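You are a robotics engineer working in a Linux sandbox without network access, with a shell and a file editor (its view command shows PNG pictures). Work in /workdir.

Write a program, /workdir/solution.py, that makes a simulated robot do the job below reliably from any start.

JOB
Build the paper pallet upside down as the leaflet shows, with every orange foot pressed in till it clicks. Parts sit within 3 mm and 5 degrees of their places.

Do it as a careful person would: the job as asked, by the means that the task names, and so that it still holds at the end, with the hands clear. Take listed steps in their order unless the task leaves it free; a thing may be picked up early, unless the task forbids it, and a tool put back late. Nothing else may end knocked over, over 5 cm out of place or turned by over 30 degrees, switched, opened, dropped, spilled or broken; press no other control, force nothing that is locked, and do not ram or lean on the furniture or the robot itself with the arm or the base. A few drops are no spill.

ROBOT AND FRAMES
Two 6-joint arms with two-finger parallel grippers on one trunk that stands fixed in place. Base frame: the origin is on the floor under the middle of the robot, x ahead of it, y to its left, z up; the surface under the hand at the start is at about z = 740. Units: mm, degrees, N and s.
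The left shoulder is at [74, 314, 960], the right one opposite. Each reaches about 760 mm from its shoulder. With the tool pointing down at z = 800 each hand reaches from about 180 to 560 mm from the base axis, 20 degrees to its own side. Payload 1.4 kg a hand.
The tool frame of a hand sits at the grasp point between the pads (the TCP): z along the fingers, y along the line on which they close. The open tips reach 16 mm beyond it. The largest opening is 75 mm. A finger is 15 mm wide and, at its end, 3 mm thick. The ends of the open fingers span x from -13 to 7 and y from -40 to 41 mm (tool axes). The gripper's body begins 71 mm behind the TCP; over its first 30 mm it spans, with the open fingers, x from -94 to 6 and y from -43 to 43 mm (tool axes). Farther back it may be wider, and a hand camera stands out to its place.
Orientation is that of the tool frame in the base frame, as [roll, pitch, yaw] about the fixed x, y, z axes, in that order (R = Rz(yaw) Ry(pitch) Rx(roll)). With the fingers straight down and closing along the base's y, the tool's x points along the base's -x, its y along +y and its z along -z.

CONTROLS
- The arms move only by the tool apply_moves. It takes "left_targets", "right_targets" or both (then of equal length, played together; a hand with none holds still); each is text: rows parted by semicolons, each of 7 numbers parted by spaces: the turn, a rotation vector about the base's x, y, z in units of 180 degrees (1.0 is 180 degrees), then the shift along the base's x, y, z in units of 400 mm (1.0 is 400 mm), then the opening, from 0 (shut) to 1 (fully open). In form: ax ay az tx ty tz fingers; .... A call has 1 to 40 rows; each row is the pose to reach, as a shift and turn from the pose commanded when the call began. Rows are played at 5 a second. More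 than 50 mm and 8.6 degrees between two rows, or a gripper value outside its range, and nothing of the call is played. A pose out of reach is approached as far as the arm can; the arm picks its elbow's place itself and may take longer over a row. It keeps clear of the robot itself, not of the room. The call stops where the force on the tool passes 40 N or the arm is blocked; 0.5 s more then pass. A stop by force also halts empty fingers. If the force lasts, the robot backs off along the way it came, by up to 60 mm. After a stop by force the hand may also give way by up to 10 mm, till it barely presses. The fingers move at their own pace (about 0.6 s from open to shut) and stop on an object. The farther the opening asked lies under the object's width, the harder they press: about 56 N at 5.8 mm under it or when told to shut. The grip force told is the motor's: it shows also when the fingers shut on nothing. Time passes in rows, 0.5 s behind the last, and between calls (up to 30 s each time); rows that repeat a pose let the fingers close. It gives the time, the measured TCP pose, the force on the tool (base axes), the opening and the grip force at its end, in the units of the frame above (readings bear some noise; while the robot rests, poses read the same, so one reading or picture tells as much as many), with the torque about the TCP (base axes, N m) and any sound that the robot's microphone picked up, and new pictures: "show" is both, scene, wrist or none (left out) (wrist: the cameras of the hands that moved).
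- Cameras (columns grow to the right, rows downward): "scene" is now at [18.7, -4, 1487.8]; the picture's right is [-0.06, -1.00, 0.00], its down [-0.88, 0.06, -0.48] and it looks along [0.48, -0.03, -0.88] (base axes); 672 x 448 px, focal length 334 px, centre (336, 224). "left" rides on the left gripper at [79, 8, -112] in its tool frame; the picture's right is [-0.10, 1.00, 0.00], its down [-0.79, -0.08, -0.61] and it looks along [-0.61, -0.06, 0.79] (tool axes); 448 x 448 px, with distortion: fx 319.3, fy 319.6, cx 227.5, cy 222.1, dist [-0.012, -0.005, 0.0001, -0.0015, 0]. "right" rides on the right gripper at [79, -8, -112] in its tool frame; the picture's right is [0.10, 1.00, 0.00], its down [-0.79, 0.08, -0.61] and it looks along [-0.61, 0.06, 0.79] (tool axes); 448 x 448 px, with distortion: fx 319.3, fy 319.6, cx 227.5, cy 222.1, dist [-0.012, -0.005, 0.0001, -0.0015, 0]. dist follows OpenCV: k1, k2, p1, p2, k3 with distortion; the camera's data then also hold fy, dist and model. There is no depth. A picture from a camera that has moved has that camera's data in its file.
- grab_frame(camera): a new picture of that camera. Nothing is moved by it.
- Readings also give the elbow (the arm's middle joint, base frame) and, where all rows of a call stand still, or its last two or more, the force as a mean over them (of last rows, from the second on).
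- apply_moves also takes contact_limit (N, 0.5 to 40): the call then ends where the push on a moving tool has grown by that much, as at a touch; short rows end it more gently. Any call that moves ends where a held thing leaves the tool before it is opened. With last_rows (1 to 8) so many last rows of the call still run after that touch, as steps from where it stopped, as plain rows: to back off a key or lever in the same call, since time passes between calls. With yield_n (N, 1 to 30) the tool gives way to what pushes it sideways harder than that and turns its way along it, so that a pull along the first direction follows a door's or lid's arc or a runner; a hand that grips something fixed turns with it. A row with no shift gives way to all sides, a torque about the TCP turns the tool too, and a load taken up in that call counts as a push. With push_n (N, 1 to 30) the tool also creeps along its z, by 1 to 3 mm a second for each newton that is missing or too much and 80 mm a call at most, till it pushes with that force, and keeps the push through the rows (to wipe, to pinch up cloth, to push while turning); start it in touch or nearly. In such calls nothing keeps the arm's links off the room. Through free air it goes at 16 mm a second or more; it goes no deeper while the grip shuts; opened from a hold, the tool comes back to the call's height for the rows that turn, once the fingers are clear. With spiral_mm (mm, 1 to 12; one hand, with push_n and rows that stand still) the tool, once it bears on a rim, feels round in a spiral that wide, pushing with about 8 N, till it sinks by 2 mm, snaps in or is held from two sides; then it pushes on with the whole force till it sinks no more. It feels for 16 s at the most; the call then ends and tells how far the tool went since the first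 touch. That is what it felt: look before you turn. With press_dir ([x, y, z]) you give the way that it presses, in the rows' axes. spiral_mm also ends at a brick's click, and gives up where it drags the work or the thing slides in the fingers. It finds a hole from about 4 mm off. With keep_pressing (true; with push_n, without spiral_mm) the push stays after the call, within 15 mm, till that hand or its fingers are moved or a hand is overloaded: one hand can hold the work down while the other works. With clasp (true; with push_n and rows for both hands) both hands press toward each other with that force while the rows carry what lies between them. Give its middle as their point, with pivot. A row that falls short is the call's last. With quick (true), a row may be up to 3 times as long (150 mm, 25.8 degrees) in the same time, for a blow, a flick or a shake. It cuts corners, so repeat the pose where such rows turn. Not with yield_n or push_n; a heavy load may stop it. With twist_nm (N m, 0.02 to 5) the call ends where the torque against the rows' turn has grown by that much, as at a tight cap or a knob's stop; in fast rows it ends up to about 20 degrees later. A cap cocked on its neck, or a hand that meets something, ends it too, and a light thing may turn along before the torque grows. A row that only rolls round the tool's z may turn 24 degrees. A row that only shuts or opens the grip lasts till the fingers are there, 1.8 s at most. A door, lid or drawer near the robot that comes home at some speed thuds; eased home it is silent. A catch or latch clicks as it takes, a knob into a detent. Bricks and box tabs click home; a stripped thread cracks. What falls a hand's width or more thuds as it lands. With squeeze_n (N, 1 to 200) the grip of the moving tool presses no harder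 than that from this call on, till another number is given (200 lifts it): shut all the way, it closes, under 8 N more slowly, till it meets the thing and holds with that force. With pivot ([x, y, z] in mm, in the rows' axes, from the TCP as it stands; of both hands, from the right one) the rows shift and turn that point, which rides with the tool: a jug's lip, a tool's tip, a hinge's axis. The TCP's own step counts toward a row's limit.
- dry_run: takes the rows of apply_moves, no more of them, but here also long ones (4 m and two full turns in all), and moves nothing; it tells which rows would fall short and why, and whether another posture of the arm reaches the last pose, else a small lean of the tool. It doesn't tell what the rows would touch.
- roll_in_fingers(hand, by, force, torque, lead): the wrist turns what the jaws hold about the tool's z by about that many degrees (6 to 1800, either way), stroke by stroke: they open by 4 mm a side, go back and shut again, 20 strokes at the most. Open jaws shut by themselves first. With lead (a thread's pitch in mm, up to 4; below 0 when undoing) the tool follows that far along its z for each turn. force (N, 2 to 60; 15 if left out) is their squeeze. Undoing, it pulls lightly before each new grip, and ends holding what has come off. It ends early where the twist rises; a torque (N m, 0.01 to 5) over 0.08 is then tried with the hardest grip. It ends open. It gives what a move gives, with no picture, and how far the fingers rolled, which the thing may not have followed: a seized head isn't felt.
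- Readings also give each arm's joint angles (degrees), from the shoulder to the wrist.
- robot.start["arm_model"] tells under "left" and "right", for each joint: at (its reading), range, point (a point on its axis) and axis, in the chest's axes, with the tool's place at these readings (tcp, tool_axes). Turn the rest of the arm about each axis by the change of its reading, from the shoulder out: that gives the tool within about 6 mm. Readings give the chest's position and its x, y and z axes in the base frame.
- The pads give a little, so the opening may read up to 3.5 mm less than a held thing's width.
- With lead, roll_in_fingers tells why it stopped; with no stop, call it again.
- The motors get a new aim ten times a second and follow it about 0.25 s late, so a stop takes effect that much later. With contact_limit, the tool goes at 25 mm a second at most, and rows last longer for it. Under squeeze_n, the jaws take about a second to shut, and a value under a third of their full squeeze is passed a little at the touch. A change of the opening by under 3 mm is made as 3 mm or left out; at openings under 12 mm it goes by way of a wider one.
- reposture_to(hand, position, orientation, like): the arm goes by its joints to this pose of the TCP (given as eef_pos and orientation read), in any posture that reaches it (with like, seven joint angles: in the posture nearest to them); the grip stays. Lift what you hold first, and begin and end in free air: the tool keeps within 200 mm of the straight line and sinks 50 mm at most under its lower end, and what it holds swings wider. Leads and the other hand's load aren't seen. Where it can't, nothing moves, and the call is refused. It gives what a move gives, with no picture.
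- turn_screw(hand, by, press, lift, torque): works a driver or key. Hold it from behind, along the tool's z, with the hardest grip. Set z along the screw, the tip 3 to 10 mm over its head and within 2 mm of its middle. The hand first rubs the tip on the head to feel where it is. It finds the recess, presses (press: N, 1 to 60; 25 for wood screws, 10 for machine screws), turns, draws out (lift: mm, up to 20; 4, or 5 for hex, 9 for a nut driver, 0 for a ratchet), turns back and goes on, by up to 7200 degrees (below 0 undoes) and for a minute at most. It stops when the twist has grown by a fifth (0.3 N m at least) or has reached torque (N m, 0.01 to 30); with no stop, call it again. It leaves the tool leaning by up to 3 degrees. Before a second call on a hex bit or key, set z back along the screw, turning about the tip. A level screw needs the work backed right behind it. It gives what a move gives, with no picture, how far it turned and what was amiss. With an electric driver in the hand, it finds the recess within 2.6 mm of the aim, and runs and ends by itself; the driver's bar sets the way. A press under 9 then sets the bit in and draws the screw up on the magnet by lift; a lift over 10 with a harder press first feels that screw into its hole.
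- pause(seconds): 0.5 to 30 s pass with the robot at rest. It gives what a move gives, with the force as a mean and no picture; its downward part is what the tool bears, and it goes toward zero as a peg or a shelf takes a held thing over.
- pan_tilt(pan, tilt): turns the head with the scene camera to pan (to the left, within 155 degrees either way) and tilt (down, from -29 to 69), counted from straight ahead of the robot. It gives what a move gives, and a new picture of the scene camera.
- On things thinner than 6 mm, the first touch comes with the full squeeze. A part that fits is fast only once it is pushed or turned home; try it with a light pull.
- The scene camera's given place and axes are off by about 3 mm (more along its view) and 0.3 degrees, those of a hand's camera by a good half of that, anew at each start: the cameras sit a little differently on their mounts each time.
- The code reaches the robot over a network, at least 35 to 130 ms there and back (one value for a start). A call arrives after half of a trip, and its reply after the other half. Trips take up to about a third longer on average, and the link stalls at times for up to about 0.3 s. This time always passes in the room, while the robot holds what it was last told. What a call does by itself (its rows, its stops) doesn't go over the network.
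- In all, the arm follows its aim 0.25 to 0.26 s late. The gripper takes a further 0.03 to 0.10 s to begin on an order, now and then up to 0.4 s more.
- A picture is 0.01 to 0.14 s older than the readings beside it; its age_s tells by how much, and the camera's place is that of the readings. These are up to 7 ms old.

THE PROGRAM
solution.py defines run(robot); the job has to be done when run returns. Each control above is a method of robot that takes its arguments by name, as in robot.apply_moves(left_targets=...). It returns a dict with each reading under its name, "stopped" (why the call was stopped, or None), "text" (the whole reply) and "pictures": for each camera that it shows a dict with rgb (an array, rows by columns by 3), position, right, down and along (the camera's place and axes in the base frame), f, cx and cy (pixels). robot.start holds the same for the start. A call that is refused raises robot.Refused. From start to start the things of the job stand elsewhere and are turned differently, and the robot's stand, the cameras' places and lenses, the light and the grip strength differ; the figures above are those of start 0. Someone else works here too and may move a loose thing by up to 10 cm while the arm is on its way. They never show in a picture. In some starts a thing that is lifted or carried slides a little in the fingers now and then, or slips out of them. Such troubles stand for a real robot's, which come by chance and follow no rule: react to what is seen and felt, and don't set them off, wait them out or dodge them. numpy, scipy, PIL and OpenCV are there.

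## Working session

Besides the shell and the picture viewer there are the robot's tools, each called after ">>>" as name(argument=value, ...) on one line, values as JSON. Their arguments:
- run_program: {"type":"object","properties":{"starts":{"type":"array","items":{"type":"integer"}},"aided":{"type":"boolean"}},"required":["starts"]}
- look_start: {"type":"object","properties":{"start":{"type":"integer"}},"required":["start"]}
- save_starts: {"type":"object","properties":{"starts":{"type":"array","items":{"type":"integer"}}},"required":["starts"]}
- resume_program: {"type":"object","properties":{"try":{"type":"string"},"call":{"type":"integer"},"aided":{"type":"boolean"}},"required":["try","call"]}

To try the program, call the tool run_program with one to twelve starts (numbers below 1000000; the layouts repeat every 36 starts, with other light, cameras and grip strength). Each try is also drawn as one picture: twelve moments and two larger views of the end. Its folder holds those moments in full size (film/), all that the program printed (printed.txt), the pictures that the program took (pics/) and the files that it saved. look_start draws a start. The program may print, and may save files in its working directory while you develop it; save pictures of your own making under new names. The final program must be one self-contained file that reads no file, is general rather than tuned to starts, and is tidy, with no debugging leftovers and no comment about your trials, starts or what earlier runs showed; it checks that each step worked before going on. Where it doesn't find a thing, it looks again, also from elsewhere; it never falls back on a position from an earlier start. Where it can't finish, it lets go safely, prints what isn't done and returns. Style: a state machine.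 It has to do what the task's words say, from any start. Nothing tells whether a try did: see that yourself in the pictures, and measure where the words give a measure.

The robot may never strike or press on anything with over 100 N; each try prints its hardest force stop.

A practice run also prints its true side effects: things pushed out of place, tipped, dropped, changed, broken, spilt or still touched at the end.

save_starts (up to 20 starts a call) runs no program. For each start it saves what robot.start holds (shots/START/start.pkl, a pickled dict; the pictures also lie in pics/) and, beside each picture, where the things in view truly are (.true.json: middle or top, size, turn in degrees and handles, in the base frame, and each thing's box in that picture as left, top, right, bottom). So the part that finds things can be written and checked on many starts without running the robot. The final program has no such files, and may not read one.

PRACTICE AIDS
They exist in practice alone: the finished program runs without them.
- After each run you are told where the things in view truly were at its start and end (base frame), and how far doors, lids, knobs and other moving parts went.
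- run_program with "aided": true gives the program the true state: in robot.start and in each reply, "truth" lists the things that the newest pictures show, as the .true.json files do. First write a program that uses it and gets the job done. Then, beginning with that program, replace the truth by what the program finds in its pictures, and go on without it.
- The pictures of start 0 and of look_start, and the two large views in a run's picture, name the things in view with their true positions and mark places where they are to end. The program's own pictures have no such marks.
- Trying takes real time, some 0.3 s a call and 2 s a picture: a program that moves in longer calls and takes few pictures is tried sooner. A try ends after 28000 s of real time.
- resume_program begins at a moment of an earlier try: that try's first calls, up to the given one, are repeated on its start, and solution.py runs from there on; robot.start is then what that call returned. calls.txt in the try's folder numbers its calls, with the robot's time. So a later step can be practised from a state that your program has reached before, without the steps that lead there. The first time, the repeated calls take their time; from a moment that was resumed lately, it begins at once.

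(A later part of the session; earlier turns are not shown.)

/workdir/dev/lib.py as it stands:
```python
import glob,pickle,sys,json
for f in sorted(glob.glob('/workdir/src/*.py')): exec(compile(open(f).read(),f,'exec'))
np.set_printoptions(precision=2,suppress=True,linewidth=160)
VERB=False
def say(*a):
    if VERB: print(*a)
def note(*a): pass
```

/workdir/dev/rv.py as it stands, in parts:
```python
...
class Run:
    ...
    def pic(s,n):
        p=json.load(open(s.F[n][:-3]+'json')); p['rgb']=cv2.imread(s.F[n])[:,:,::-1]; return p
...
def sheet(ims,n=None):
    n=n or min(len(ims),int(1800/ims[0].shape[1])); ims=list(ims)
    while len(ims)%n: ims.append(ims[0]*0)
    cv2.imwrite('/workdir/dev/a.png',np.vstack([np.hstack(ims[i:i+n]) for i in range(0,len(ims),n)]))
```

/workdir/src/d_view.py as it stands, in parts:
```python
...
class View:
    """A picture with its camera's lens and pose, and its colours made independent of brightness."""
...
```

```bash
cd /workdir && cat src/d_view.py src/f_survey.py
```

```text
# ---------------------------------------------------------------- pictures

CLIPPING = (230, 244)


def paint(plane, pixels, value):
    """Fills the convex hull of these pixels."""
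    cv2.fillConvexPoly(plane, cv2.convexHull(np.round(pixels * 8).astype(np.int32)), value, shift=3)


class View:
    """A picture with its camera's lens and pose, and its colours made independent of brightness."""

    def __init__(self, picture):
        axes = np.array([picture["right"], picture["down"], picture["along"]], float).T
        self.camera = pose(picture["position"], Rotation.from_matrix(axes).as_matrix())
        self.focus = float(picture["f"])
        self.lens = np.array([[self.focus, 0, picture["cx"]], [0, picture.get("fy", self.focus), picture["cy"]], [0, 0, 1]])
        self.bend = np.array(picture.get("dist", np.zeros(5)), float)
        raw = cv2.GaussianBlur(np.asarray(picture["rgb"], np.float32), (0, 0), 0.6)
        self.rgb, self.burnt = self._balanced(self._unclipped(raw)), raw[..., 1] > CLIPPING[0]
        self.free = np.zeros(self.rgb.shape[:2], np.uint8)
        self.free[2:-2, 2:-2] = 1
        log = np.log(self.rgb + 6)
        self.warmth = log[..., 0] - log[..., 2]
        self.redness = log[..., 0] - log[..., 1]
        self.light = log[..., 1]

    @staticmethod
    def _unclipped(rgb):
        """Guesses the red and the green of sunlit card and plastic, where they are too bright for the camera."""
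        red, green, blue = rgb.transpose(2, 0, 1)
        clipped = ramp(red, *CLIPPING) * ramp(red - blue, -5, 1)
        green = green + clipped * ramp(green, *CLIPPING) * np.maximum(1.4 * blue - green, 0)
        redness = np.interp(np.log((green + 6) / (blue + 6)), [0, 0.35, 0.6, 0.8], [0, 0.19, 0.4, 0.7])
        red = red + clipped * np.maximum(green * np.exp(redness) - red, 0)
        return np.dstack([red, green, blue]).astype(np.float32)

    @staticmethod
    def _balanced(rgb):
        """Takes out the colour cast, as far as the blue table shows it."""
        red, green, blue = np.log(rgb[::3, ::3].reshape(-1, 3).T + 6)
        table = (red - blue < -0.1) & (red - green < -0.03) & (green > 3.3)
        if table.sum() < 600:
            return rgb
        warmer = np.clip(-0.37 - np.percentile((red - blue)[table], 25), -0.08, 0.2)
        redder = np.clip(-0.19 - np.percentile((red - green)[table], 25), -0.04, 0.08)
        return rgb * np.exp([redder, 0, redder - warmer]).astype(np.float32)

    @property
    def eye(self):
        return self.camera[:3, 3]

    def pixels(self, points):
        local = (points - self.eye) @ self.camera[:3, :3]
        depth = np.maximum(local[..., 2], 1)
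        x, y = np.clip(local[..., 0] / depth, -2, 2), np.clip(local[..., 1] / depth, -2, 2)
        k1, k2, p1, p2, k3 = self.bend
        r = x * x + y * y
        scale = 1 + r * (k1 + r * (k2 + r * k3))
        bent = np.stack([x * scale + 2 * p1 * x * y + p2 * (r + 2 * x * x),
                         y * scale + 2 * p2 * x * y + p1 * (r + 2 * y * y)], axis=-1)
        return bent * np.diag(self.lens)[:2] + self.lens[:2, 2]

    def rays(self, pixels):
        flat = cv2.undistortPoints(np.asarray(pixels, float).reshape(-1, 1, 2), self.lens, self.bend)[:, 0]
        return unit(np.c_[flat, np.ones(len(flat))]) @ self.camera[:3, :3].T

    def on_level(self, pixels, height):
        rays = self.rays(pixels)
        return self.eye + rays * ((height - self.eye[2]) / np.minimum(rays[:, 2], -0.05))[:, None]

    @staticmethod
    def sample(plane, pixels, mode=cv2.INTER_LINEAR):
        grid = np.ascontiguousarray(pixels if pixels.ndim == 3 else pixels[None], np.float32)
        values = cv2.remap(plane, grid, None, mode)
        return values if pixels.ndim == 3 else values[0]

    def sees(self, pixels):
        return self.sample(self.free, pixels, cv2.INTER_NEAREST) > 0

    def shape_of(self, hulls):
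        """The mask of the pixels that these convex hulls cover."""
        mask = np.zeros_like(self.free)
        for hull in hulls:
            paint(mask, self.pixels(hull), 1)
        return mask

    def covered_by(self, part):
        """The mask of the pixels that a part covers; one can see through a runner's holes."""
        mask = self.shape_of(part.hulls())
        for x in (-HOLE_OUT, HOLE_OUT) if part.kind == "runner" else ():
            top, bottom = (self.shape_of([carry(part.at, circle(np.array([x, 0, z]), RUNNER_HOLE, 24, 0)[:, :3])])
                           for z in (RUNNER_HALF[2], RUNNER_BORE_DEPTH - RUNNER_HALF[2]))
            mask[(top & bottom) > 0] = 0
        return mask

    def edge_offsets(self, points, normals, kinds, reach):
        """Seeks each edge across its run. Gives which were found, and how far outward they lie, in pixels."""
        at = self.pixels(points)
        out = unit(self.pixels(points + 0.1 * normals) - at)
        steps = np.arange(-reach - 2.5, reach + 2.6, 0.5)
        line = at[:, None] + out[:, None] * steps[:, None]
        beside = np.c_[-out[:, 1], out[:, 0]][:, None]
        profile = sum(self.sample(self.rgb, line + k * beside) for k in (-1, 0, 1)) / 3
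        free = self.sees(line)
        inner = (profile[:, :-10] + profile[:, 1:-9] + profile[:, 2:-8] + profile[:, 3:-7]) / 4
        outer = (profile[:, 7:-3] + profile[:, 8:-2] + profile[:, 9:-1] + profile[:, 10:]) / 4
        score = edge_scores(np.log(inner + 6), np.log(outer + 6), kinds) * (free[:, :-10] & free[:, 10:])
        best = (score * (1 - 0.4 * (steps[5:-5] / reach) ** 2)).argmax(axis=1)
        each = np.arange(len(points))
        slope = ((profile[:, :-2] - profile[:, 2:]) * (inner - outer)[each, best][:, None]).sum(axis=2)
        near = best[:, None] + 4 + np.arange(-3, 4)
        weight = np.maximum(slope[each[:, None], near], 0) ** 2 + 1e-9
        contrast = np.log((inner[each, best].sum(axis=1) + 18) / (outer[each, best].sum(axis=1) + 18))
        offset = (weight * steps[1:-1][near]).sum(axis=1) / weight.sum(axis=1) - BLEED[kinds] - 0.25 * contrast
        found = self.rays(at + out * offset[:, None])
        return score[each, best] > 0.12, self.focus * (found * normals).sum(axis=1)


def ramp(value, low, high):
    return np.clip((value - low) / (high - low), 0, 1)


def edge_scores(inner, outer, kinds):
    """How well the step between two log colours suits each kind of edge."""
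    step = inner - outer
    warmer, redder, brighter = step[..., 0] - step[..., 2], step[..., 0] - step[..., 1], step[..., 1]
    warmth, redness = inner[..., 0] - inner[..., 2], inner[..., 0] - inner[..., 1]
    card = ramp(warmth, 0.1, 0.3) * ramp(redness, 0.62, 0.5)
    orange, pink = ramp(redness, 0.35, 0.5) * 1.5 * redder, 1.5 * redness - 0.5 * warmth
    glare = np.maximum(3.75 * redder - 1.25 * warmer, 0.5 * brighter) * ramp(pink, -0.02, 0.06) * ramp(warmth, 0.1, 0.25)
    choices = {
        WARM: card * (0.8 * warmer + 0.3 * step[..., 0]),
        BRIGHT: card * brighter,
        DISC: card * warmer,
        ORANGE: orange,
        GLOSS: np.maximum(orange, glare),
        PALE: card * (0.8 * brighter + 0.25 * step[..., 0]),
        TUBE: card * np.maximum(warmer, 0.6 * np.abs(brighter) + np.maximum(redder, -2.2 * redder)),
        BORE: card * brighter * ramp(warmth - warmer, 0.0, 0.15),
    }
    return np.choose(kinds[:, None], [choices[kind] for kind in EDGE_KINDS])


class Freedom:
    """A way in which parts may lie off their assumed poses: twists about a centre, scaled to one sigma."""

    def __init__(self, parts, centre, twists):
        self.parts, self.centre, self.twists = parts, np.array(centre, float), np.array(twists, float).reshape(-1, 6).T

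    @classmethod
    def level(cls, parts, shift, turn, lift=0.0, tilt=0.0):
        spread = np.diag([shift, shift, lift, tilt, tilt, turn])
        return cls(parts, parts[0].place, spread[np.diag(spread) > 0])

    def motion(self, amounts):
        return nudged(pose(self.centre), self.twists @ amounts) @ pose(-self.centre)

    def velocities(self, points):
        turns = np.radians(self.twists[3:].T)
        return self.twists[:3].T + np.cross(turns, (points - self.centre)[:, None])


class Fit:
    """Fits the edges of parts to a picture. A freedom whose parts are None belongs to the camera."""

    EDGE_NOISE = 0.8

    def __init__(self, view, parts, freedoms, screens=()):
        self.view, self.parts, self.freedoms, self.screens = view, parts, freedoms, list(screens)
        self.first_camera = view.camera.copy()
        self.first_poses = [part.at.copy() for part in parts]
        ends = np.cumsum([0] + [f.twists.shape[1] for f in freedoms])
        self.spans = [slice(a, b) for a, b in zip(ends, ends[1:])]
        self.amounts = np.zeros(ends[-1])
        self.doubt = np.eye(ends[-1])
        self.shown, self.matched, self.hits = np.zeros(len(parts)), np.zeros(len(parts)), 0

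    def apply(self, amounts):
        self.amounts = amounts
        self.view.camera = self.first_camera
        for part, at in zip(self.parts, self.first_poses):
            part.at = at
        for freedom, span in list(zip(self.freedoms, self.spans))[::-1]:
            motion = freedom.motion(amounts[span])
            if freedom.parts is None:
                self.view.camera = motion @ self.view.camera
            for part in freedom.parts or ():
                part.at = motion @ part.at

    def undo(self):
        self.apply(np.zeros(len(self.amounts)))

    def visible_edges(self):
        """Edge points in sight with their normals, kinds, parts' numbers and velocities per freedom."""
        eye, found = self.view.eye, []
        for number, part in enumerate(self.parts):
            points, _, normals, kinds = part.edges(eye)
            keep = self.view.sees(self.view.pixels(points)) if len(points) else np.zeros(0, bool)
            if not keep.any():
                continue
            points, normals, kinds = points[keep], normals[keep], kinds[keep]
            keep = np.ones(len(points), bool)
            for other in self.parts + self.screens:
                if other is not part:
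                    alike = other.kind == part.kind and part.kind != "runner"
                    keep &= ~other.hides(eye, points, -0.5 if other.kind == "deck" else 1.5, np.inf if alike else -2.5)
            speeds = np.zeros((len(points), len(self.amounts), 3))
            for freedom, span in zip(self.freedoms, self.spans):
                if freedom.parts is None:
                    speeds[:, span] = -freedom.velocities(points)
                elif part in freedom.parts:
                    speeds[:, span] = freedom.velocities(points)
            found.append([a[keep] for a in (points, normals, kinds, np.full(len(points), number), speeds)])
        if sum(len(f[0]) for f in found) < 6:
            return None
        return [np.concatenate(column) for column in zip(*found)]

    def search(self, blur=3.0, rounds=6):
        """Finds the rough match from far off, by the colours on either side of the edges."""
        view, random = self.view, np.random.default_rng(0)
        planes = np.dstack([ramp(view.warmth, 0.15, 0.45) * ramp(view.redness, 0.62, 0.5), ramp(view.redness, 0.45, 0.6),
                            0.7 * view.light]).astype(np.float32)
        weights = {WARM: (1, 0, 0.2), BRIGHT: (0.3, 0, 0.8), DISC: (1, 0, 0), ORANGE: (0, 1, 0),
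                   GLOSS: (0, 1, 0.3), PALE: (0.5, 0, 0.8), TUBE: (1, 0, 0), BORE: (0, 0, 0.8)}
        weights = np.array([weights[kind] for kind in EDGE_KINDS], np.float32)
        best = self.amounts[None] + random.normal(size=(900, len(self.amounts)))
        best[0] = self.amounts
        for round_ in range(rounds):
            edges = self.visible_edges()
            if edges is None:
                return self
            points, normals, kinds, _, speeds = edges
            width = max(1.0, blur * 0.8 ** round_)
            soft = cv2.GaussianBlur(planes, (0, 0), width * 0.7)
            out = unit(view.pixels(points + 0.1 * normals) - view.pixels(points)) * (width + 0.5)
            at = view.pixels(points + np.tensordot(best - self.amounts, speeds, (1, 1)))
            step = ((view.sample(soft, at - out) - view.sample(soft, at + out)) * weights[kinds]).sum(axis=2)
            score = (np.clip(step, -0.3, 0.7) * (view.sees(at - out) & view.sees(at + out))).sum(axis=1)
            best = best[np.argsort(0.25 * (best ** 2).sum(axis=1) - score)[:16]]
            self.apply(best[0])
            picks = random.integers(0, 16, (3, 250))
            best = np.vstack([best, best[picks[0]] + 0.6 * (best[picks[1]] - best[picks[2]])
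                              + random.normal(size=(250, len(self.amounts))) * 0.25 * 0.6 ** round_])
        return self

    def refine(self, reaches=(6, 4, 3, 2, 2)):
        """Robust least squares on the edges found within these numbers of pixels."""
        prior = np.eye(len(self.amounts))
        for reach in reaches:
            edges = self.visible_edges()
            if edges is None:
                self.shown[:], self.matched[:], self.hits, self.doubt = 0, 0, 0, prior
                break
            points, normals, kinds, owners, speeds = edges
            found, offsets = self.view.edge_offsets(points, normals, kinds, reach)
            scale = self.view.focus / np.linalg.norm(points - self.view.eye, axis=1)
            slopes = (speeds * normals[:, None]).sum(axis=2) * scale[:, None]
            step = np.zeros(len(self.amounts))
            for width in (reach, reach * 0.6, reach * 0.4, max(reach * 0.3, 1.0)):
                weight = found / (1 + ((offsets - slopes @ step) / width) ** 2) ** 2 / self.EDGE_NOISE ** 2
                self.doubt = np.linalg.inv(slopes.T @ (slopes * weight[:, None]) + prior)
                step = self.doubt @ (slopes.T @ (weight * offsets) - self.amounts)
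            self.apply(self.amounts + step)
            good = found & (np.abs(offsets - slopes @ step) < 1.0)
            behind = self.view.sample(self.view.warmth, self.view.pixels(points + 3 * normals / scale[:, None]))
            telling = np.where((kinds == TUBE) & (behind > 0.15), 0.3, 1)
            self.shown = np.bincount(owners, telling, len(self.parts))
            self.matched, self.hits = np.bincount(owners, telling * good, len(self.parts)), good.sum()
            self.debug = (points, normals, kinds, owners, found, offsets - slopes @ step)  #DEV
        return self

    def share(self, part):
        """The share of the part's visible edges that were matched."""
        number = self.parts.index(part)
        return self.matched[number] / max(self.shown[number], 8)

    def count(self, part):
        return self.matched[self.parts.index(part)]

    def contradicts(self, part):
        """Whether much of the part should be in sight, and isn't there."""
        return self.shown[self.parts.index(part)] >= 25 and self.share(part) < 0.35

    def covariance(self, freedom):
        span = self.spans[self.freedoms.index(freedom)]
        return freedom.twists @ self.doubt[span, span] @ freedom.twists.T


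def best_fit(view, part, freedoms, screens):
    """Fits one part with ever wider freedoms till it matches, searching for the last; gives the share matched."""
    start, best, hits = part.at, (0.0, part.at), 0
    for freedom in freedoms:
        part.at = start
        fit = Fit(view, [part], [freedom], screens)
        share = (fit.search() if freedom is freedoms[-1] else fit).refine((5, 4, 3, 2, 2)).share(part)
        say("      fit", round(share, 2), fit.shown, twist_between(start, part.at))  #DEV
        if share > max(best[0] + 0.07, 0.6 if freedom is freedoms[-1] else 0.45) and fit.hits > 1.13 * hits:
            best, hits = (share, part.at), fit.hits
            note("part", view, fit)  #DEV
        if best[0] > 0.8:
            break
    part.at = best[1]
    return best[0]


# ------------------------------------------------------------------ survey

COUNTS = {"deck": 1, "foot": 6, "runner": 3, "core": 6}
TABLE_HALF = np.array([360, 650, 0])
TAKEN = -0.15  # The evidence of a pixel that a known thing covers.
LEAFLET_LEAN, LEAFLET_WIDTH, LEAFLET_HEIGHT = 23.0, 420.0, 297.0


def resting_poses(kind, place):
    """The ways in which a part can rest on a level surface at this place, each with how unusual it is."""
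    poses = []
    for tilt, height in RESTS[kind]:
        if kind in ("deck", "runner"):
            headings = range(0, 180, 3)
        else:
            headings = range(0, 180 if kind == "core" else 360, 12) if 0 < tilt < 180 else [0]
        odd = {90: 0.1, 180: 0.05}.get(tilt, 0.0)
        poses += [(pose(place + height * UP, rot_z(turn) @ rot_y(tilt)), odd) for turn in headings]
    return poses


def level_grid(middle, half, pitch):
    steps = np.arange(-round(half / pitch), round(half / pitch) + 1) * pitch
    x, y = np.meshgrid(steps, steps)
    return middle + np.dstack([x, y, 0 * x])


def widened(mask, pixels):
    return cv2.dilate(mask, cv2.getStructuringElement(cv2.MORPH_ELLIPSE, (2 * pixels + 1,) * 2))


def table_outline(view):
    """The corners of the table top, where its rectangle covers the most blue; or None."""
    blue, best = ramp(-view.warmth, 0.03, 0.22) * view.free, (0.3, None)
    for yaw in range(-12, 13):
        grid = level_grid(np.zeros(3), 1000, 10)[:, 40:161] @ rot_z(yaw).T + [600, 0, TABLE]
        cover = cv2.blur(view.sample(blue, view.pixels(grid)), (TABLE_HALF[0] // 5 + 1, TABLE_HALF[1] // 5 + 1),
                         borderType=cv2.BORDER_CONSTANT)
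        _, most, _, spot = cv2.minMaxLoc(cover)
        if most > best[0]:
            best = (most, grid[spot[::-1]] + TABLE_HALF * np.array([[1, 1, 0], [1, -1, 0], [-1, -1, 0], [-1, 1, 0]]) @ rot_z(yaw).T)
    return best[1]


def depth_inside(outline, points):
    """How far the points lie inside a convex outline."""
    inward = unit(np.cross(UP, np.roll(outline, 1, axis=0) - outline))
    inward *= np.sign(((outline.mean(axis=0) - outline) * inward).sum(axis=1))[:, None]
    return (points @ inward.T - (outline * inward).sum(axis=1)).min(axis=1)


def shows_floor(view, floor):
    """Whether the grey floor of a hole in the deck is in sight."""
    return view.sample(view.warmth, view.pixels(floor + 5 * unit((floor - view.eye) * [1, 1, 0]))[None])[0] < 0.35


class Survey:
    """Finds the parts in one picture: outlines are matched with the colours, then fitted to the edges."""

    def __init__(self, view, outline):
        self.view = view
        self.card = ramp(view.warmth, -0.05, 0.2)
        self.orange = ramp(view.redness, 0.2, 0.5) * widened((view.redness > 0.53).astype(np.uint8), 2)
        rows, columns = np.indices(view.free.shape)[:, ::2, ::2]
        inside = depth_inside(outline, view.on_level(np.c_[columns.ravel(), rows.ravel()], TABLE)) > 0
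        self.table = cv2.resize(inside.reshape(rows.shape).astype(np.uint8), view.free.shape[::-1]) & view.free

    def paper_edges(self, lightness):
        """The long near edges of the patches of white that are this much lighter than the table."""
        view = self.view
        white = (view.warmth > -0.08) & ((view.warmth < 0.36) | view.burnt)
        paper = white & (view.light > np.median(view.light[self.table > 0]) + lightness)
        paper = cv2.morphologyEx(paper.astype(np.uint8) & self.table, cv2.MORPH_OPEN, np.ones((2, 2)))
        outlines = cv2.findContours(paper, cv2.RETR_EXTERNAL, cv2.CHAIN_APPROX_SIMPLE)[0]
        for hull in sorted(map(cv2.convexHull, outlines), key=cv2.contourArea, reverse=True)[:3]:
            corners = view.on_level(cv2.approxPolyDP(hull, 2.5, True)[:, 0], TABLE)
            sides = [(a, b) for a, b in zip(corners, np.roll(corners, 1, axis=0)) if abs(a[1] - b[1]) > 200]
            if sides and cv2.contourArea(hull) > 1500:
                yield min(sides, key=lambda side: side[0][0] + side[1][0])

    def leaflet(self):
        """The leaflet, from the line along which its white margin meets the table; or None."""
        edges = [(abs(np.linalg.norm(b - a) - LEAFLET_WIDTH) + 20 * (rank - lightness), a, b)
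                 for lightness in (0.3, 0.1, -0.1, -0.3) for rank, (a, b) in enumerate(self.paper_edges(lightness))]
        if not edges:
            return None
        _, a, b = min(edges, key=lambda edge: edge[0])
        turn = rot_z(heading(np.cross(b - a, UP) * np.sign(b[1] - a[1]))) @ rot_y(LEAFLET_LEAN)
        half = np.array([20, LEAFLET_WIDTH / 2 + 15, LEAFLET_HEIGHT / 2 + 5])
        return Part("leaflet", pose((a + b) / 2 + turn @ [16, 0, LEAFLET_HEIGHT / 2], turn), [(half, 0.0, False)])

    def evidence(self, kind, known):
        """Per pixel: 1 where it looks like an unknown part of this kind, -1 where it can't be one."""
        looks = self.orange if kind == "foot" else self.card * (1 - self.orange)
        evidence = (2 * looks - 1 + (self.orange if kind != "foot" else 0)) * self.table
        for part in sorted(known, key=lambda part: part.kind != "deck"):
            covered = widened(self.view.shape_of(part.hulls()), 1) > 0
            if part.kind == "deck" and kind != "foot" and covered.any():
                evidence[covered] = self._against_deck(kind, part, covered)[covered]
            elif part.kind == kind or kind != "foot":
                evidence[covered] = TAKEN
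            elif part.kind == "leaflet":
                evidence[covered] = np.minimum(evidence[covered], 0.05)
        return evidence.astype(np.float32)

    def _against_deck(self, kind, deck, covered):
        """On the deck, runners show as duller and lighter card, and cores as duller card with a dark bore."""
        view = self.view
        duller = ramp(np.median(view.redness[covered]) - view.redness, 0.02, 0.07)
        lighter = view.light - np.median(view.light[covered])
        looks = duller * (ramp(lighter, 0.0, 0.2) if kind == "runner" else ramp(-lighter, -0.25, -0.1))
        looks = np.maximum(looks, ramp(-lighter, 0.55, 0.85) * (kind == "core"))
        empty = [hole for hole in np.c_[HOLES, np.zeros(6)] if shows_floor(view, carry(deck.at, hole))]
        mouths = view.shape_of(carry(deck.at, circle(hole + RECESS_DEPTH * UP, RECESS_RADIUS + 2, 16, 0)[:, :3]) for hole in empty)
        top = view.shape_of([deck.hulls()[0][1::2]])
        return np.where((mouths > 0) | (cv2.erode(top, np.ones((3, 3))) == 0), -0.1, 1.8 * looks - 0.8)

    def matches(self, kind, evidence, place):
        """Resting parts near this place whose outlines cover the evidence well, each with how well."""
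        view, half = self.view, SOLIDS[kind][0][0]
        size = np.linalg.norm(half) + 45
        pitch, level = size / 45, place + half.min() * UP
        patch = view.sample(evidence, view.pixels(level_grid(level, size + 0.8 * np.linalg.norm(half) + 15, pitch)))
        taken, found = (np.abs(patch - TAKEN) < 0.01).astype(np.float32), []
        for at, odd in resting_poses(kind, place):
            shape = np.zeros((91, 91), np.float32)
            for hull in Part(kind, at).hulls():
                cast = view.eye + (hull - view.eye) * ((level[2] - view.eye[2]) / (hull[:, 2:] - view.eye[2]))
                paint(shape, (cast - level)[:, :2] / pitch + 45, 1)
            inner = cv2.matchTemplate(patch, shape, cv2.TM_CCORR)
            around = cv2.matchTemplate(patch, widened(shape, 2) - shape, cv2.TM_CCORR)
            _, top, _, spot = cv2.minMaxLoc(inner - 0.6 * around)
            shift = (np.array(spot) - (len(inner) - 1) / 2) * pitch
            area = (shape * (1 - 0.6 * taken[spot[1]:spot[1] + 91, spot[0]:spot[0] + 91])).sum()
            found.append((top * (1 - odd), Part(kind, shifted(at, np.r_[shift, 0])), inner[spot[::-1]] / area - odd))
        return [match[1:] for match in sorted(found, key=lambda match: -match[0])[:6 if kind == "foot" else 3]]

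    def likeliest(self, kind, evidence, place, known):
        """The part near this place that suits colours and edges best, and how well, up to 1."""
        best = (None, 0.0)
        for part, cover in self.matches(kind, evidence, place):
            if cover > 0.3:
                slack = 10 if kind in ("deck", "runner") else 4
                fit = Fit(self.view, [part], [Freedom.level([part], slack, 5)], known).refine((4, 3, 2))
                best = max(best, (part, 0.6 * fit.share(part) + 0.4 * cover), key=lambda match: match[1])
        return best

    def beneath(self, pixel, known):
        """The point of the table or the deck on which a part that is seen at this pixel rests."""
        low, high = (self.view.on_level([pixel], level + 22)[0] - 22 * UP for level in (TABLE, TABLE + 2 * DECK_HALF[2]))
        return high if any(part.kind == "deck" and part.distance(high - 5 * UP) < 0 for part in known) else low

    def find(self, kind, known, doubted=()):
        """The likeliest part of this kind besides the known things, or None. At doubted places it has to be plain."""
        view, evidence = self.view, self.evidence(kind, known)
        blobs = cv2.morphologyEx((cv2.GaussianBlur(evidence, (0, 0), 1.2) > 0.25).astype(np.uint8), cv2.MORPH_CLOSE, np.ones((5, 5)))
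        thickness, best = cv2.distanceTransform(blobs, cv2.DIST_L2, 3), (None, 0.52)
        for _ in range(12):
            _, thickest, _, seed = cv2.minMaxLoc(thickness)
            if thickest < 2 or best[1] > 0.8:
                break
            place = self.beneath(seed, known)
            part, quality = self.likeliest(kind, evidence, place, known)
            middle = self.beneath(view.pixels(part.place), known) if part else place
            if abs(middle[2] - place[2]) > 1:
                part, quality = self.likeliest(kind, evidence, middle, known)
            if part:
                quality -= 0.12 * sum(np.linalg.norm(part.place - spot) < 40 for spot in doubted)
                best = max(best, (part, quality), key=lambda match: match[1])
            cv2.circle(thickness, seed, int(1.5 * thickest) + 4, 0, -1)
        self.last = best[1]  #DEV
        return best[0]
```

```bash
cd /workdir && cat src/c_parts.py; cat dev/rp.py dev/ov.py; sed -n 1,80p dev/rv.py
```

```text
# ------------------------------------------------------------------- parts
# Each part's frame lies in its middle. Solids are (half sizes, centre height, round).

TABLE = 740.0
CORE_RADIUS, CORE_BORE, CORE_HALF = 22.0, 18.0, 30.0
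SHAFT_RADIUS, FLANGE_RADIUS, FOOT_HALF, FLANGE_UNDER = 16.8, 24.0, 41.0, 29.0
DECK_HALF, RUNNER_HALF = np.array([200.0, 150, 10]), np.array([150.0, 29, 8])
COLUMNS, HOLE_OUT = (-160.0, 0.0, 160.0), 110.0
HOLES = [(x, y) for x in COLUMNS for y in (-HOLE_OUT, HOLE_OUT)]
RECESS_DEPTH, RECESS_RADIUS, DISC_RADIUS = 10.0, 23.3, 16.3
RUNNER_HOLE, CHAMFER, RUNNER_BORE_DEPTH = 18.2, 1.2, 6.0

# For each kind, the ways it can rest: the tilt of its axis and the height of its middle.
RESTS = {"deck": [(0, DECK_HALF[2])], "runner": [(0, RUNNER_HALF[2])], "core": [(0, CORE_HALF), (90, CORE_RADIUS)],
         "foot": [(0, FOOT_HALF), (84.1, 21.0), (180, FOOT_HALF)]}

SOLIDS = {
    "deck": [(DECK_HALF, 0.0, False)],
    "runner": [(RUNNER_HALF, 0.0, False)],
    "core": [(np.array([CORE_RADIUS, CORE_RADIUS, CORE_HALF]), 0.0, True)],
    "foot": [(np.array([SHAFT_RADIUS, SHAFT_RADIUS, 35.0]), -6.0, True),
             (np.array([FLANGE_RADIUS, FLANGE_RADIUS, 6.0]), 35.0, True)],
}

# Kinds of edge, by what tells their inner side from their outer side, and the pixels by which blur shifts each.
WARM, BRIGHT, DISC, ORANGE, GLOSS, PALE, TUBE, BORE = EDGE_KINDS = range(8)
BLEED = np.array([0.2, -0.2, 0.0, 0.0, 0.1, 0.3, 0.0, -0.2])


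def circle(centre, radius, count, kind, inward=False):
    angle = (np.arange(count) + 0.5) * 2 * np.pi / count
    out = np.c_[np.cos(angle), np.sin(angle), np.zeros(count)]
    return np.c_[centre + radius * out, np.cross(UP, out), -out if inward else out, np.full(count, kind)]


def segment(start, end, outward, spacing, kind):
    start, end = np.asarray(start, float), np.asarray(end, float)
    count = max(2, int(np.linalg.norm(end - start) / spacing))
    along = (np.arange(count)[:, None] + 0.5) / count
    return np.c_[start + (end - start) * along, np.tile(np.r_[unit(end - start), unit(outward), kind], (count, 1))]


def rays_hit(solids, eye, points, grow=0.0, beyond=np.inf):
    """Which rays from the eye meet the solids, no farther than so much beyond their point."""
    way = points - eye
    reach = 1 + beyond / np.linalg.norm(way, axis=1)
    way = np.where(np.abs(way) < 1e-6, 1e-6, way)
    hit = np.zeros(len(points), bool)
    for half, height, is_round in solids:
        origin = eye - [0, 0, height]
        a, b = (-half - grow - origin) / way, (half + grow - origin) / way
        near, far = np.minimum(a, b).max(axis=1), np.maximum(a, b).min(axis=1)
        if is_round:
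            square = (way[:, :2] ** 2).sum(axis=1)
            middle = -(way[:, :2] @ origin[:2]) / square
            room = middle ** 2 - (origin[:2] @ origin[:2] - (half[0] + grow) ** 2) / square
            span = np.sqrt(np.maximum(room, 0))
            near, far = np.maximum(near, middle - span), np.minimum(far, middle + span)
        hit |= (near < far) & (far > 0) & (near < reach)
    return hit


class Part:
    """A thing on the table: its kind, its pose and the solids that it fills."""

    def __init__(self, kind, at, solids=None):
        self.kind, self.at = kind, at
        self.solids = solids or SOLIDS[kind]
        self.failures, self.seen_from, self.margin = 0, None, 0.0

    @property
    def place(self):
        return self.at[:3, 3]

    @property
    def axis(self):
        return self.at[:3, 2]

    def distance(self, points):
        """Signed distance of points from the part's surface."""
        local = (points - self.place) @ self.at[:3, :3]
        best = np.inf
        for half, height, is_round in self.solids:
            gap = np.abs(local - [0, 0, height]) - half
            if is_round:
                gap = np.stack([np.hypot(local[..., 0], local[..., 1]) - half[0], gap[..., 2]], axis=-1)
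            best = np.minimum(best, np.linalg.norm(np.maximum(gap, 0), axis=-1) + np.minimum(gap.max(axis=-1), 0))
        return best

    def hulls(self):
        """For each solid, points whose convex hull it is."""
        out = []
        for half, height, is_round in self.solids:
            ring = circle(0, 1, 16, 0)[:, :2] if is_round else np.array([[1, 1], [1, -1], [-1, 1], [-1, -1]])
            points = np.array([(x, y, z) for x, y in ring for z in (-1, 1)]) * half + height * UP
            out.append(carry(self.at, points))
        return out

    def gap_to(self, other):
        """The least distance of either's corners from the other's surface."""
        return min(first.distance(hull).min() for first, second in ((self, other), (other, self)) for hull in second.hulls())

    @property
    def bottom(self):
        return min(hull[:, 2].min() for hull in self.hulls())

    def at_rest(self, floor):
        """The pose in which the part comes to rest when it is let go on a level surface."""
        lean = angle_between(self.axis, UP)
        lean = min(lean, 180 - lean) if self.kind == "core" else lean
        tilt, height = min(RESTS[self.kind], key=lambda rest: abs(rest[0] - lean))
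        way = self.axis if 0 < tilt < 180 else self.at[:3, 0]
        return pose(np.r_[self.place[:2], floor + height], rot_z(heading(way)) @ rot_y(tilt))

    def propped(self):
        """The poses, higher or with one end higher, that look much alike from where the part was first seen."""
        if self.seen_from is None:
            return []
        half = self.at[:3, 0] * RUNNER_HALF[0] if self.kind == "runner" else self.axis * FOOT_HALF
        ends = [[end + (self.seen_from - end) * up / (self.seen_from - end)[2] for up in range(-20, 61, 20)]
                for end in (self.place - half, self.place + half)]
        return [pose((a + b) / 2, swing(half, b - a) @ self.at[:3, :3]) for a in ends[0] for b in ends[1]
                if abs(np.linalg.norm(b - a) / np.linalg.norm(2 * half) - 1) < 0.15]

    def bounds(self):
        """The lowest and the highest corner of a box round the part."""
        half = np.max([half + abs(height) * UP for half, height, _ in self.solids], axis=0)
        reach = np.abs(self.at[:3, :3]) @ half
        return self.place - reach, self.place + reach

    def hides(self, eye, points, grow, beyond):
        back = inverse(self.at)
        return rays_hit(self.solids, carry(back, eye), carry(back, points), grow, beyond)

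    def edges(self, eye):
        """Points, directions, outward normals and kinds of the edges seen from the eye."""
        local_eye = carry(inverse(self.at), eye)
        rows = getattr(self, "_%s_edges" % self.kind)(local_eye)
        turn = self.at[:3, :3].T
        points, along = carry(self.at, rows[:, :3]), rows[:, 3:6] @ turn
        normal = unit(np.cross(points - eye, along))
        normal *= np.where((normal * (rows[:, 6:9] @ turn)).sum(axis=1) < 0, -1, 1)[:, None]
        return points, along, normal, rows[:, 9].astype(int)

    @staticmethod
    def _board_edges(half, eye, spacing, free_kind):
        rows = []
        for out in np.array([[1.0, 0, 0], [-1, 0, 0], [0, 1, 0], [0, -1, 0]]):
            middle, run = (out + UP) * half, np.cross(UP, out) * (half - 3)
            wall_seen = (eye - middle) @ out > 0.1 * abs(eye[2])
            rows.append(segment(middle - run, middle + run, out, spacing, BRIGHT if wall_seen else free_kind))
        return rows

    def _deck_edges(self, eye):
        rows = self._board_edges(DECK_HALF, eye, 10, WARM)
        for hole in [np.array([x, y, DECK_HALF[2]]) for x, y in HOLES]:
            disc = circle(hole - RECESS_DEPTH * UP, DISC_RADIUS, 24, DISC, inward=True)
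            at_mouth = disc[:, :3] + (eye - disc[:, :3]) * RECESS_DEPTH / (eye[2] - disc[0, 2])
            rows.append(disc[np.linalg.norm(at_mouth - hole, axis=1) < RECESS_RADIUS - 1.5])
            if np.linalg.norm(eye - hole) < 260:
                rows.append(circle(hole, RECESS_RADIUS, 24, BRIGHT, inward=True))
        return np.vstack(rows)

    def _runner_edges(self, eye):
        rows = self._board_edges(RUNNER_HALF, eye, 6, PALE)
        for x in (-HOLE_OUT, HOLE_OUT):
            rows.append(circle(np.array([x, 0, RUNNER_HALF[2] - CHAMFER / 2]), RUNNER_HOLE + CHAMFER / 2, 24, PALE, inward=True))
        return np.vstack(rows)

    def _outline(self, eye, rims, tubes, kind):
        """The outline of a round part with these rims (height, radius) and walls (from, to, radius)."""
        rows = [circle(height * UP, radius, 32, kind) for height, radius in rims]
        away = max(np.hypot(eye[0], eye[1]), 1e-6)
        for low, high, radius in tubes:
            if away > radius + 1:
                for sense in (-1, 1):
                    out = rot_z(heading(eye) + sense * math.degrees(math.acos(radius / away)))[:, 0]
                    rows.append(segment(radius * out + low * UP, radius * out + high * UP, out, 4, kind))
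        rows = np.vstack(rows)
        normal = unit(np.cross(rows[:, :3] - eye, rows[:, 3:6]))
        normal *= np.sign((normal * (rows[:, :3] - np.clip(rows[:, 2:3], -25, 35) * UP)).sum(axis=1))[:, None]
        rows[:, 6:9] = normal
        return rows[~rays_hit(self.solids, eye, rows[:, :3] + 1.4 * normal)]

    def _core_edges(self, eye):
        rows = [self._outline(eye, [(-CORE_HALF, CORE_RADIUS), (CORE_HALF, CORE_RADIUS)],
                              [(-CORE_HALF, CORE_HALF, CORE_RADIUS)], TUBE)]
        if abs(eye[2]) - CORE_HALF > 0.3 * np.hypot(eye[0], eye[1]):
            rows.append(circle(np.sign(eye[2]) * (CORE_HALF - 0.7) * UP, CORE_BORE, 28, BORE, inward=True))
        return np.vstack(rows)

    def _foot_edges(self, eye):
        rims = [(-FOOT_HALF, SHAFT_RADIUS - 1.5), (FLANGE_UNDER, FLANGE_RADIUS), (FOOT_HALF - 1, FLANGE_RADIUS - 0.3)]
        tubes = [(-FOOT_HALF + 4, FLANGE_UNDER, SHAFT_RADIUS), (FLANGE_UNDER, FOOT_HALF - 1, FLANGE_RADIUS)]
        rows = self._outline(eye, rims, tubes, ORANGE)
        if eye[2] > FOOT_HALF:
            rows[rows[:, 2] == FOOT_HALF - 1, 9] = GLOSS
        return rows
# replay from a checkpoint with recorded replies:  job=load(run,n); play(job,until)
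exec(open('/workdir/dev/rv.py').read())
import types; _m=sys.modules['sol']=types.ModuleType('sol'); vars(_m).update({k:v for k,v in globals().items() if isinstance(v,type)})
def logcall(*a): pass
def checkpoint(*a): pass
def compare(*a): pass
def compare_world(*a): pass
class Done(BaseException): pass
class Robot:
    class Refused(Exception): pass
    def __init__(s,r,n):
        s.r,s.n,s.until=r,n,n
        s.start=[c[2] for c in r.C[:n] if 'left_eef_pos' in c[2]][-1]
    def __getattr__(s,name):
        def call(**a):
            if s.n>=s.until: s.asked=(name,a); raise Done()
            c=s.r.C[s.n]; s.n+=1
            assert c[0]==name,(s.n,c[0],name)
            x=dict(c[2]); x.setdefault('stopped',None)
            if name=='grab_frame': x['pictures']={a['camera']:s.r.pic(s.n)}
            return x
        return call
def _patch(old,new):
    for k,v in vars(new).items(): vars(old).setdefault(k,v)
def load(run,n=None):
    r=Run(run); ST=pickle.load(open(run+'/states.pkl','rb')); n=max(k for k in ST if n is None or k<=n)
    name,job=pickle.loads(ST[n]); robot=Robot(r,n); fresh=Job(robot)
    job.link.robot,job.link.reply,job.troubles,job.first=robot,robot.start,fresh.troubles,name
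    for o,f in [(job,fresh),(job.world,fresh.world),(job.planner,fresh.planner)]+list(zip(job.hands,fresh.hands))+list(zip(job.world.slots,pallet_slots(job.world.deck)))+[(p,Part(p.kind,p.at)) for p in job.world.things if p.kind in SOLIDS]: _patch(o,f)
    return job
def play(job,until):
    job.link.robot.until=until; job.prepare=lambda: getattr(job,job.first)
    try: job.run()
    except Done: pass
# usage: ov.py RUNDIR calls [scale] [raw]  -> dev/a.png with fitted edges
import sys,pickle,cv2,numpy as np,glob
d=sys.argv[1]; N,C=pickle.load(open(d+'/notes.pkl','rb')); sc=float(sys.argv[3]) if len(sys.argv)>3 else .66; raw='raw' in sys.argv
idx=[]
for t in sys.argv[2].split(','):
    a=t.split('-'); idx+=list(range(int(a[0]),int(a[-1])+1))
ims=[]
files=sorted([f for f in glob.glob(d+'/pics/*.png') if '/000_' not in f],key=lambda f:int(f.split('/')[-1].split('_')[0]))
FILES=dict(zip([k+1 for k,c in enumerate(C) if c[0] in('grab_frame','pan_tilt')],files))
for i in idx:
    for f in [FILES[i]] if i in FILES else []:
        im=cv2.imread(f)
        if 'scene' in f: im=cv2.resize(im[20:330,110:560],(448,448),interpolation=cv2.INTER_CUBIC)
        im=(255*(im/255)**.75).astype(np.uint8); im=cv2.resize(im,None,fx=sc,fy=sc,interpolation=cv2.INTER_AREA if sc<1 else cv2.INTER_CUBIC).copy()
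        last={n['tag']:n for n in N if n['n']==i}
        for n in last.values():
            if n['px'] is None or raw or 'scene' in f: continue
            for p,fo,o in zip(n['px'],n['found'],n['off']):
                c=(0,0,255) if not fo else (0,255,255) if abs(o)>1 else (255,255,0) if n['tag']!='look' else (0,255,0)
                cv2.circle(im,tuple(np.round(((p+.5)*sc-.5)*8).astype(int).tolist()),8,c,-1,cv2.LINE_AA,3)
        cv2.putText(im,str(i),(4,im.shape[0]-8),0,.55,(0,255,255),1); ims.append(im)
n=min(len(ims),int(1800/ims[0].shape[1]))
while len(ims)%n: ims.append(ims[0]*0)
cv2.imwrite('/workdir/dev/a.png',np.vstack([np.hstack(ims[i:i+n]) for i in range(0,len(ims),n)]))
exec(open('/workdir/dev/lib.py').read())
def note(*a): pass
class Run:
    def __init__(s,d):
        s.d=d; s.N,s.C=pickle.load(open(d+'/notes.pkl','rb'))
        files=sorted([f for f in glob.glob(d+'/pics/*.png') if '/000_' not in f],key=lambda f:int(f.split('/')[-1].split('_')[0]))
        s.F=dict(zip([k+1 for k,c in enumerate(s.C) if c[0] in('grab_frame','pan_tilt')],files))
    def pic(s,n):
        p=json.load(open(s.F[n][:-3]+'json')); p['rgb']=cv2.imread(s.F[n])[:,:,::-1]; return p
    def get(s,note):
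        v=View(s.pic(note['n'])); v.camera=note['camera'].copy(); v.free=np.unpackbits(note['free'])[:v.free.size].reshape(v.free.shape).copy()
        return v,[Part(k,a.copy()) for k,a in note['parts']]
    def note(s,n,tag): return [x for x in s.N if x['n']==n and x['tag']==tag][-1]
def draw(v,fit,sc=2.0):
    im=np.clip(255*(v.rgb[:,:,::-1]/255)**.75,0,255).astype(np.uint8); im=cv2.resize(im,None,fx=sc,fy=sc,interpolation=cv2.INTER_CUBIC).copy()
    if hasattr(fit,'debug'):
        for p,fo,o in zip(v.pixels(fit.debug[0]),fit.debug[4],fit.debug[5]):
            cv2.circle(im,tuple(np.round(((p+.5)*sc-.5)*8).astype(int).tolist()),8,(0,0,255) if not fo else (0,255,255) if abs(o)>1 else (0,255,0),-1,cv2.LINE_AA,3)
    return im
def sheet(ims,n=None):
    n=n or min(len(ims),int(1800/ims[0].shape[1])); ims=list(ims)
    while len(ims)%n: ims.append(ims[0]*0)
    cv2.imwrite('/workdir/dev/a.png',np.vstack([np.hstack(ims[i:i+n]) for i in range(0,len(ims),n)]))
```

```bash
cd /workdir && python dev/ov.py runs/041_start116 383-390 1.3 raw; grep -n "" runs/041_start116/printed.txt | sed -n '/ 36[0-9] \| 37[0-9] \| 38[0-9] \| 39[0-9] /p' | cut -c1-170 | head -40
```

```text
(no output)
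```

View /workdir/dev/a.png

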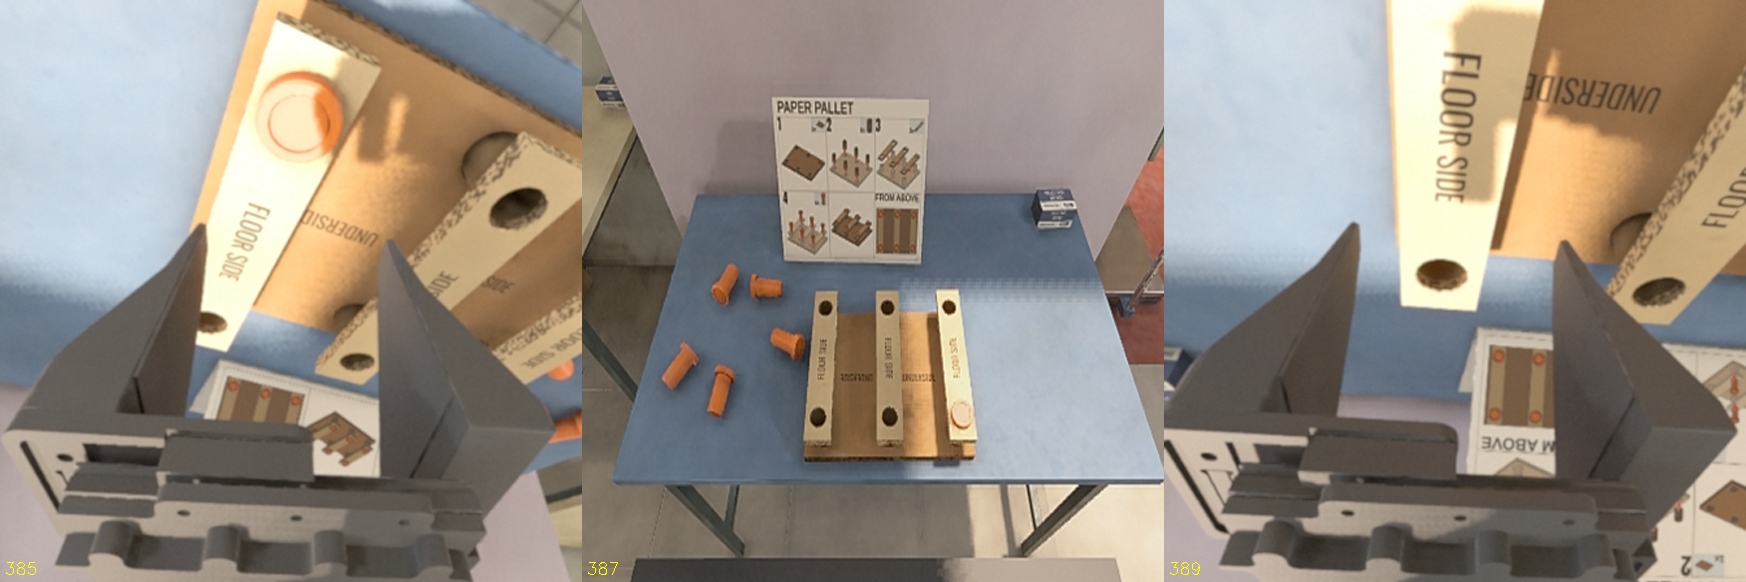

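```bash
cd /workdir && cat > dev/q1.py <<'EOF'
exec(open('/workdir/dev/rv.py').read())
r=Run('runs/041_start116')
p=r.pic(385); v=View(p); a=p['rgb']
for name,(x,y) in dict(top=(228,92),rim=(205,85),rim2=(225,120),runner=(205,135),runner2=(230,40),shade=(255,95)).items():
    print(name,a[y-1:y+2,x-1:x+2].mean((0,1)).round(),v.rgb[y,x].round(),v.redness[y,x].round(2),v.warmth[y,x].round(2))
print(a[88,188:212].tolist())
p=r.pic(387); v=View(p); a=p['rgb']
x,y=int(110+(962-582)/1.3*450/448),int(20+413/1.3*310/448)
print(x,y)
for dy in (-14,-10,-6,-3,0,3,6,9,12): print(dy,a[y+dy,x].round(),v.redness[y+dy,x].round(2),v.warmth[y+dy,x].round(2),v.light[y+dy,x].round(2))
print(a[y,x-16:x+17:2].tolist())
EOF
python dev/q1.py; grep -n "TROUBLE" runs/041_start116/printed.txt | head -3; head -c 300 runs/041_start116/printed.txt
```

```text
top [255. 234. 181.] [268. 241. 188.] 0.11 0.34
rim [255. 234. 183.] [266. 240. 191.] 0.1 0.32
rim2 [255. 230. 176.] [254. 230. 183.] 0.1 0.32
runner [255. 255. 241.] [388. 337. 251.] 0.14 0.43
runner2 [254. 254. 238.] [383. 334. 248.] 0.14 0.43
shade [225. 107.  40.] [217. 108.  43.] 0.67 1.53
[[255, 244, 189], [255, 254, 203], [255, 255, 204], [255, 255, 201], [255, 255, 197], [255, 253, 191], [255, 251, 188], [255, 247, 184], [255, 238, 178], [251, 226, 170], [252, 224, 170], [255, 230, 178], [255, 234, 184], [255, 236, 185], [255, 236, 185], [255, 236, 185], [255, 236, 185], [255, 231, 180], [255, 218, 166], [242, 191, 137], [244, 190, 137], [255, 215, 163], [255, 227, 176], [255, 229, 178]]
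403 239
-14 [235 231 185] 0.03 0.23 5.46
-10 [234 229 182] 0.03 0.24 5.46
-6 [237 201 155] 0.13 0.37 5.32
-3 [237 201 158] 0.14 0.35 5.33
0 [234 202 159] 0.12 0.33 5.34
3 [235 204 161] 0.12 0.33 5.34
6 [250 207 162] 0.17 0.39 5.33
9 [177 128  76] 0.27 0.71 4.95
12 [235 219 160] 0.08 0.37 5.42
[[96, 61, 33], [94, 59, 32], [108, 70, 36], [227, 180, 126], [168, 109, 57], [246, 206, 162], [237, 203, 160], [234, 202, 159], [234, 202, 159], [234, 202, 161], [239, 204, 163], [211, 167, 122], [239, 204, 164], [161, 152, 147], [156, 164, 175], [157, 165, 177], [161, 170, 182]]
Trouble: the right arm stopped: stopped in row 6 (right hand): the held thing left the tool; the commanded pose is now the measured one
Trouble: a foot is not where it was let go
Trouble: the right arm stopped: stopped in row 7 (right hand): the held thing left the tool; the commanded pose is now th
```

```bash
cd /workdir && cat > dev/q2.py <<'EOF'
exec(open('/workdir/dev/rv.py').read())
r=Run('runs/041_start116')
ims=[]
for n in (816,819):
    p=r.pic(n); v=View(p); a=p['rgb'][:,:,::-1]
    if n==819: a=cv2.resize(a[130:290,330:490],(640,640),interpolation=cv2.INTER_CUBIC)
    else: a=cv2.resize(a,(640,640))
    ims.append(a)
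sheet(ims)
EOF
python dev/q2.py; cat dev/lg.py | head -20
```

```text
# compact seat log:  lg.py RUN [from] [to]
import sys,re
L=open(sys.argv[1]+'/log.txt').read().splitlines(); a=int(sys.argv[2]) if len(sys.argv)>2 else 0; b=int(sys.argv[3]) if len(sys.argv)>3 else 1e9
sq=lambda s:re.sub(r'\[ ','[',re.sub(r'\s+',' ',s)).replace('.0,',',').replace('.0]',']').replace('. ',' ').replace(' ]',']')
for i,l in enumerate(L):
    m=re.match(r'(\d+) ',l)
    if not m: print(l); continue
    if not a<=int(m.group(1))<=b: continue
    if re.search('PLAN|TROUBLE|PRESSED|CALL|tight|lost|refound|found in|hover|peck| way |down|again|Error',l):
        l=re.sub(r' error .*','',l); t=L[i+1] if i+1<len(L) and 'truth' in L[i+1] else ''
        t=re.search(r'truth (\[.*?\]) tilt (\d+) mine-truth (\[.*?\])',t)
        print(sq(l+(' | T%s t%s e%s'%t.groups() if t else ''))[:230])
```

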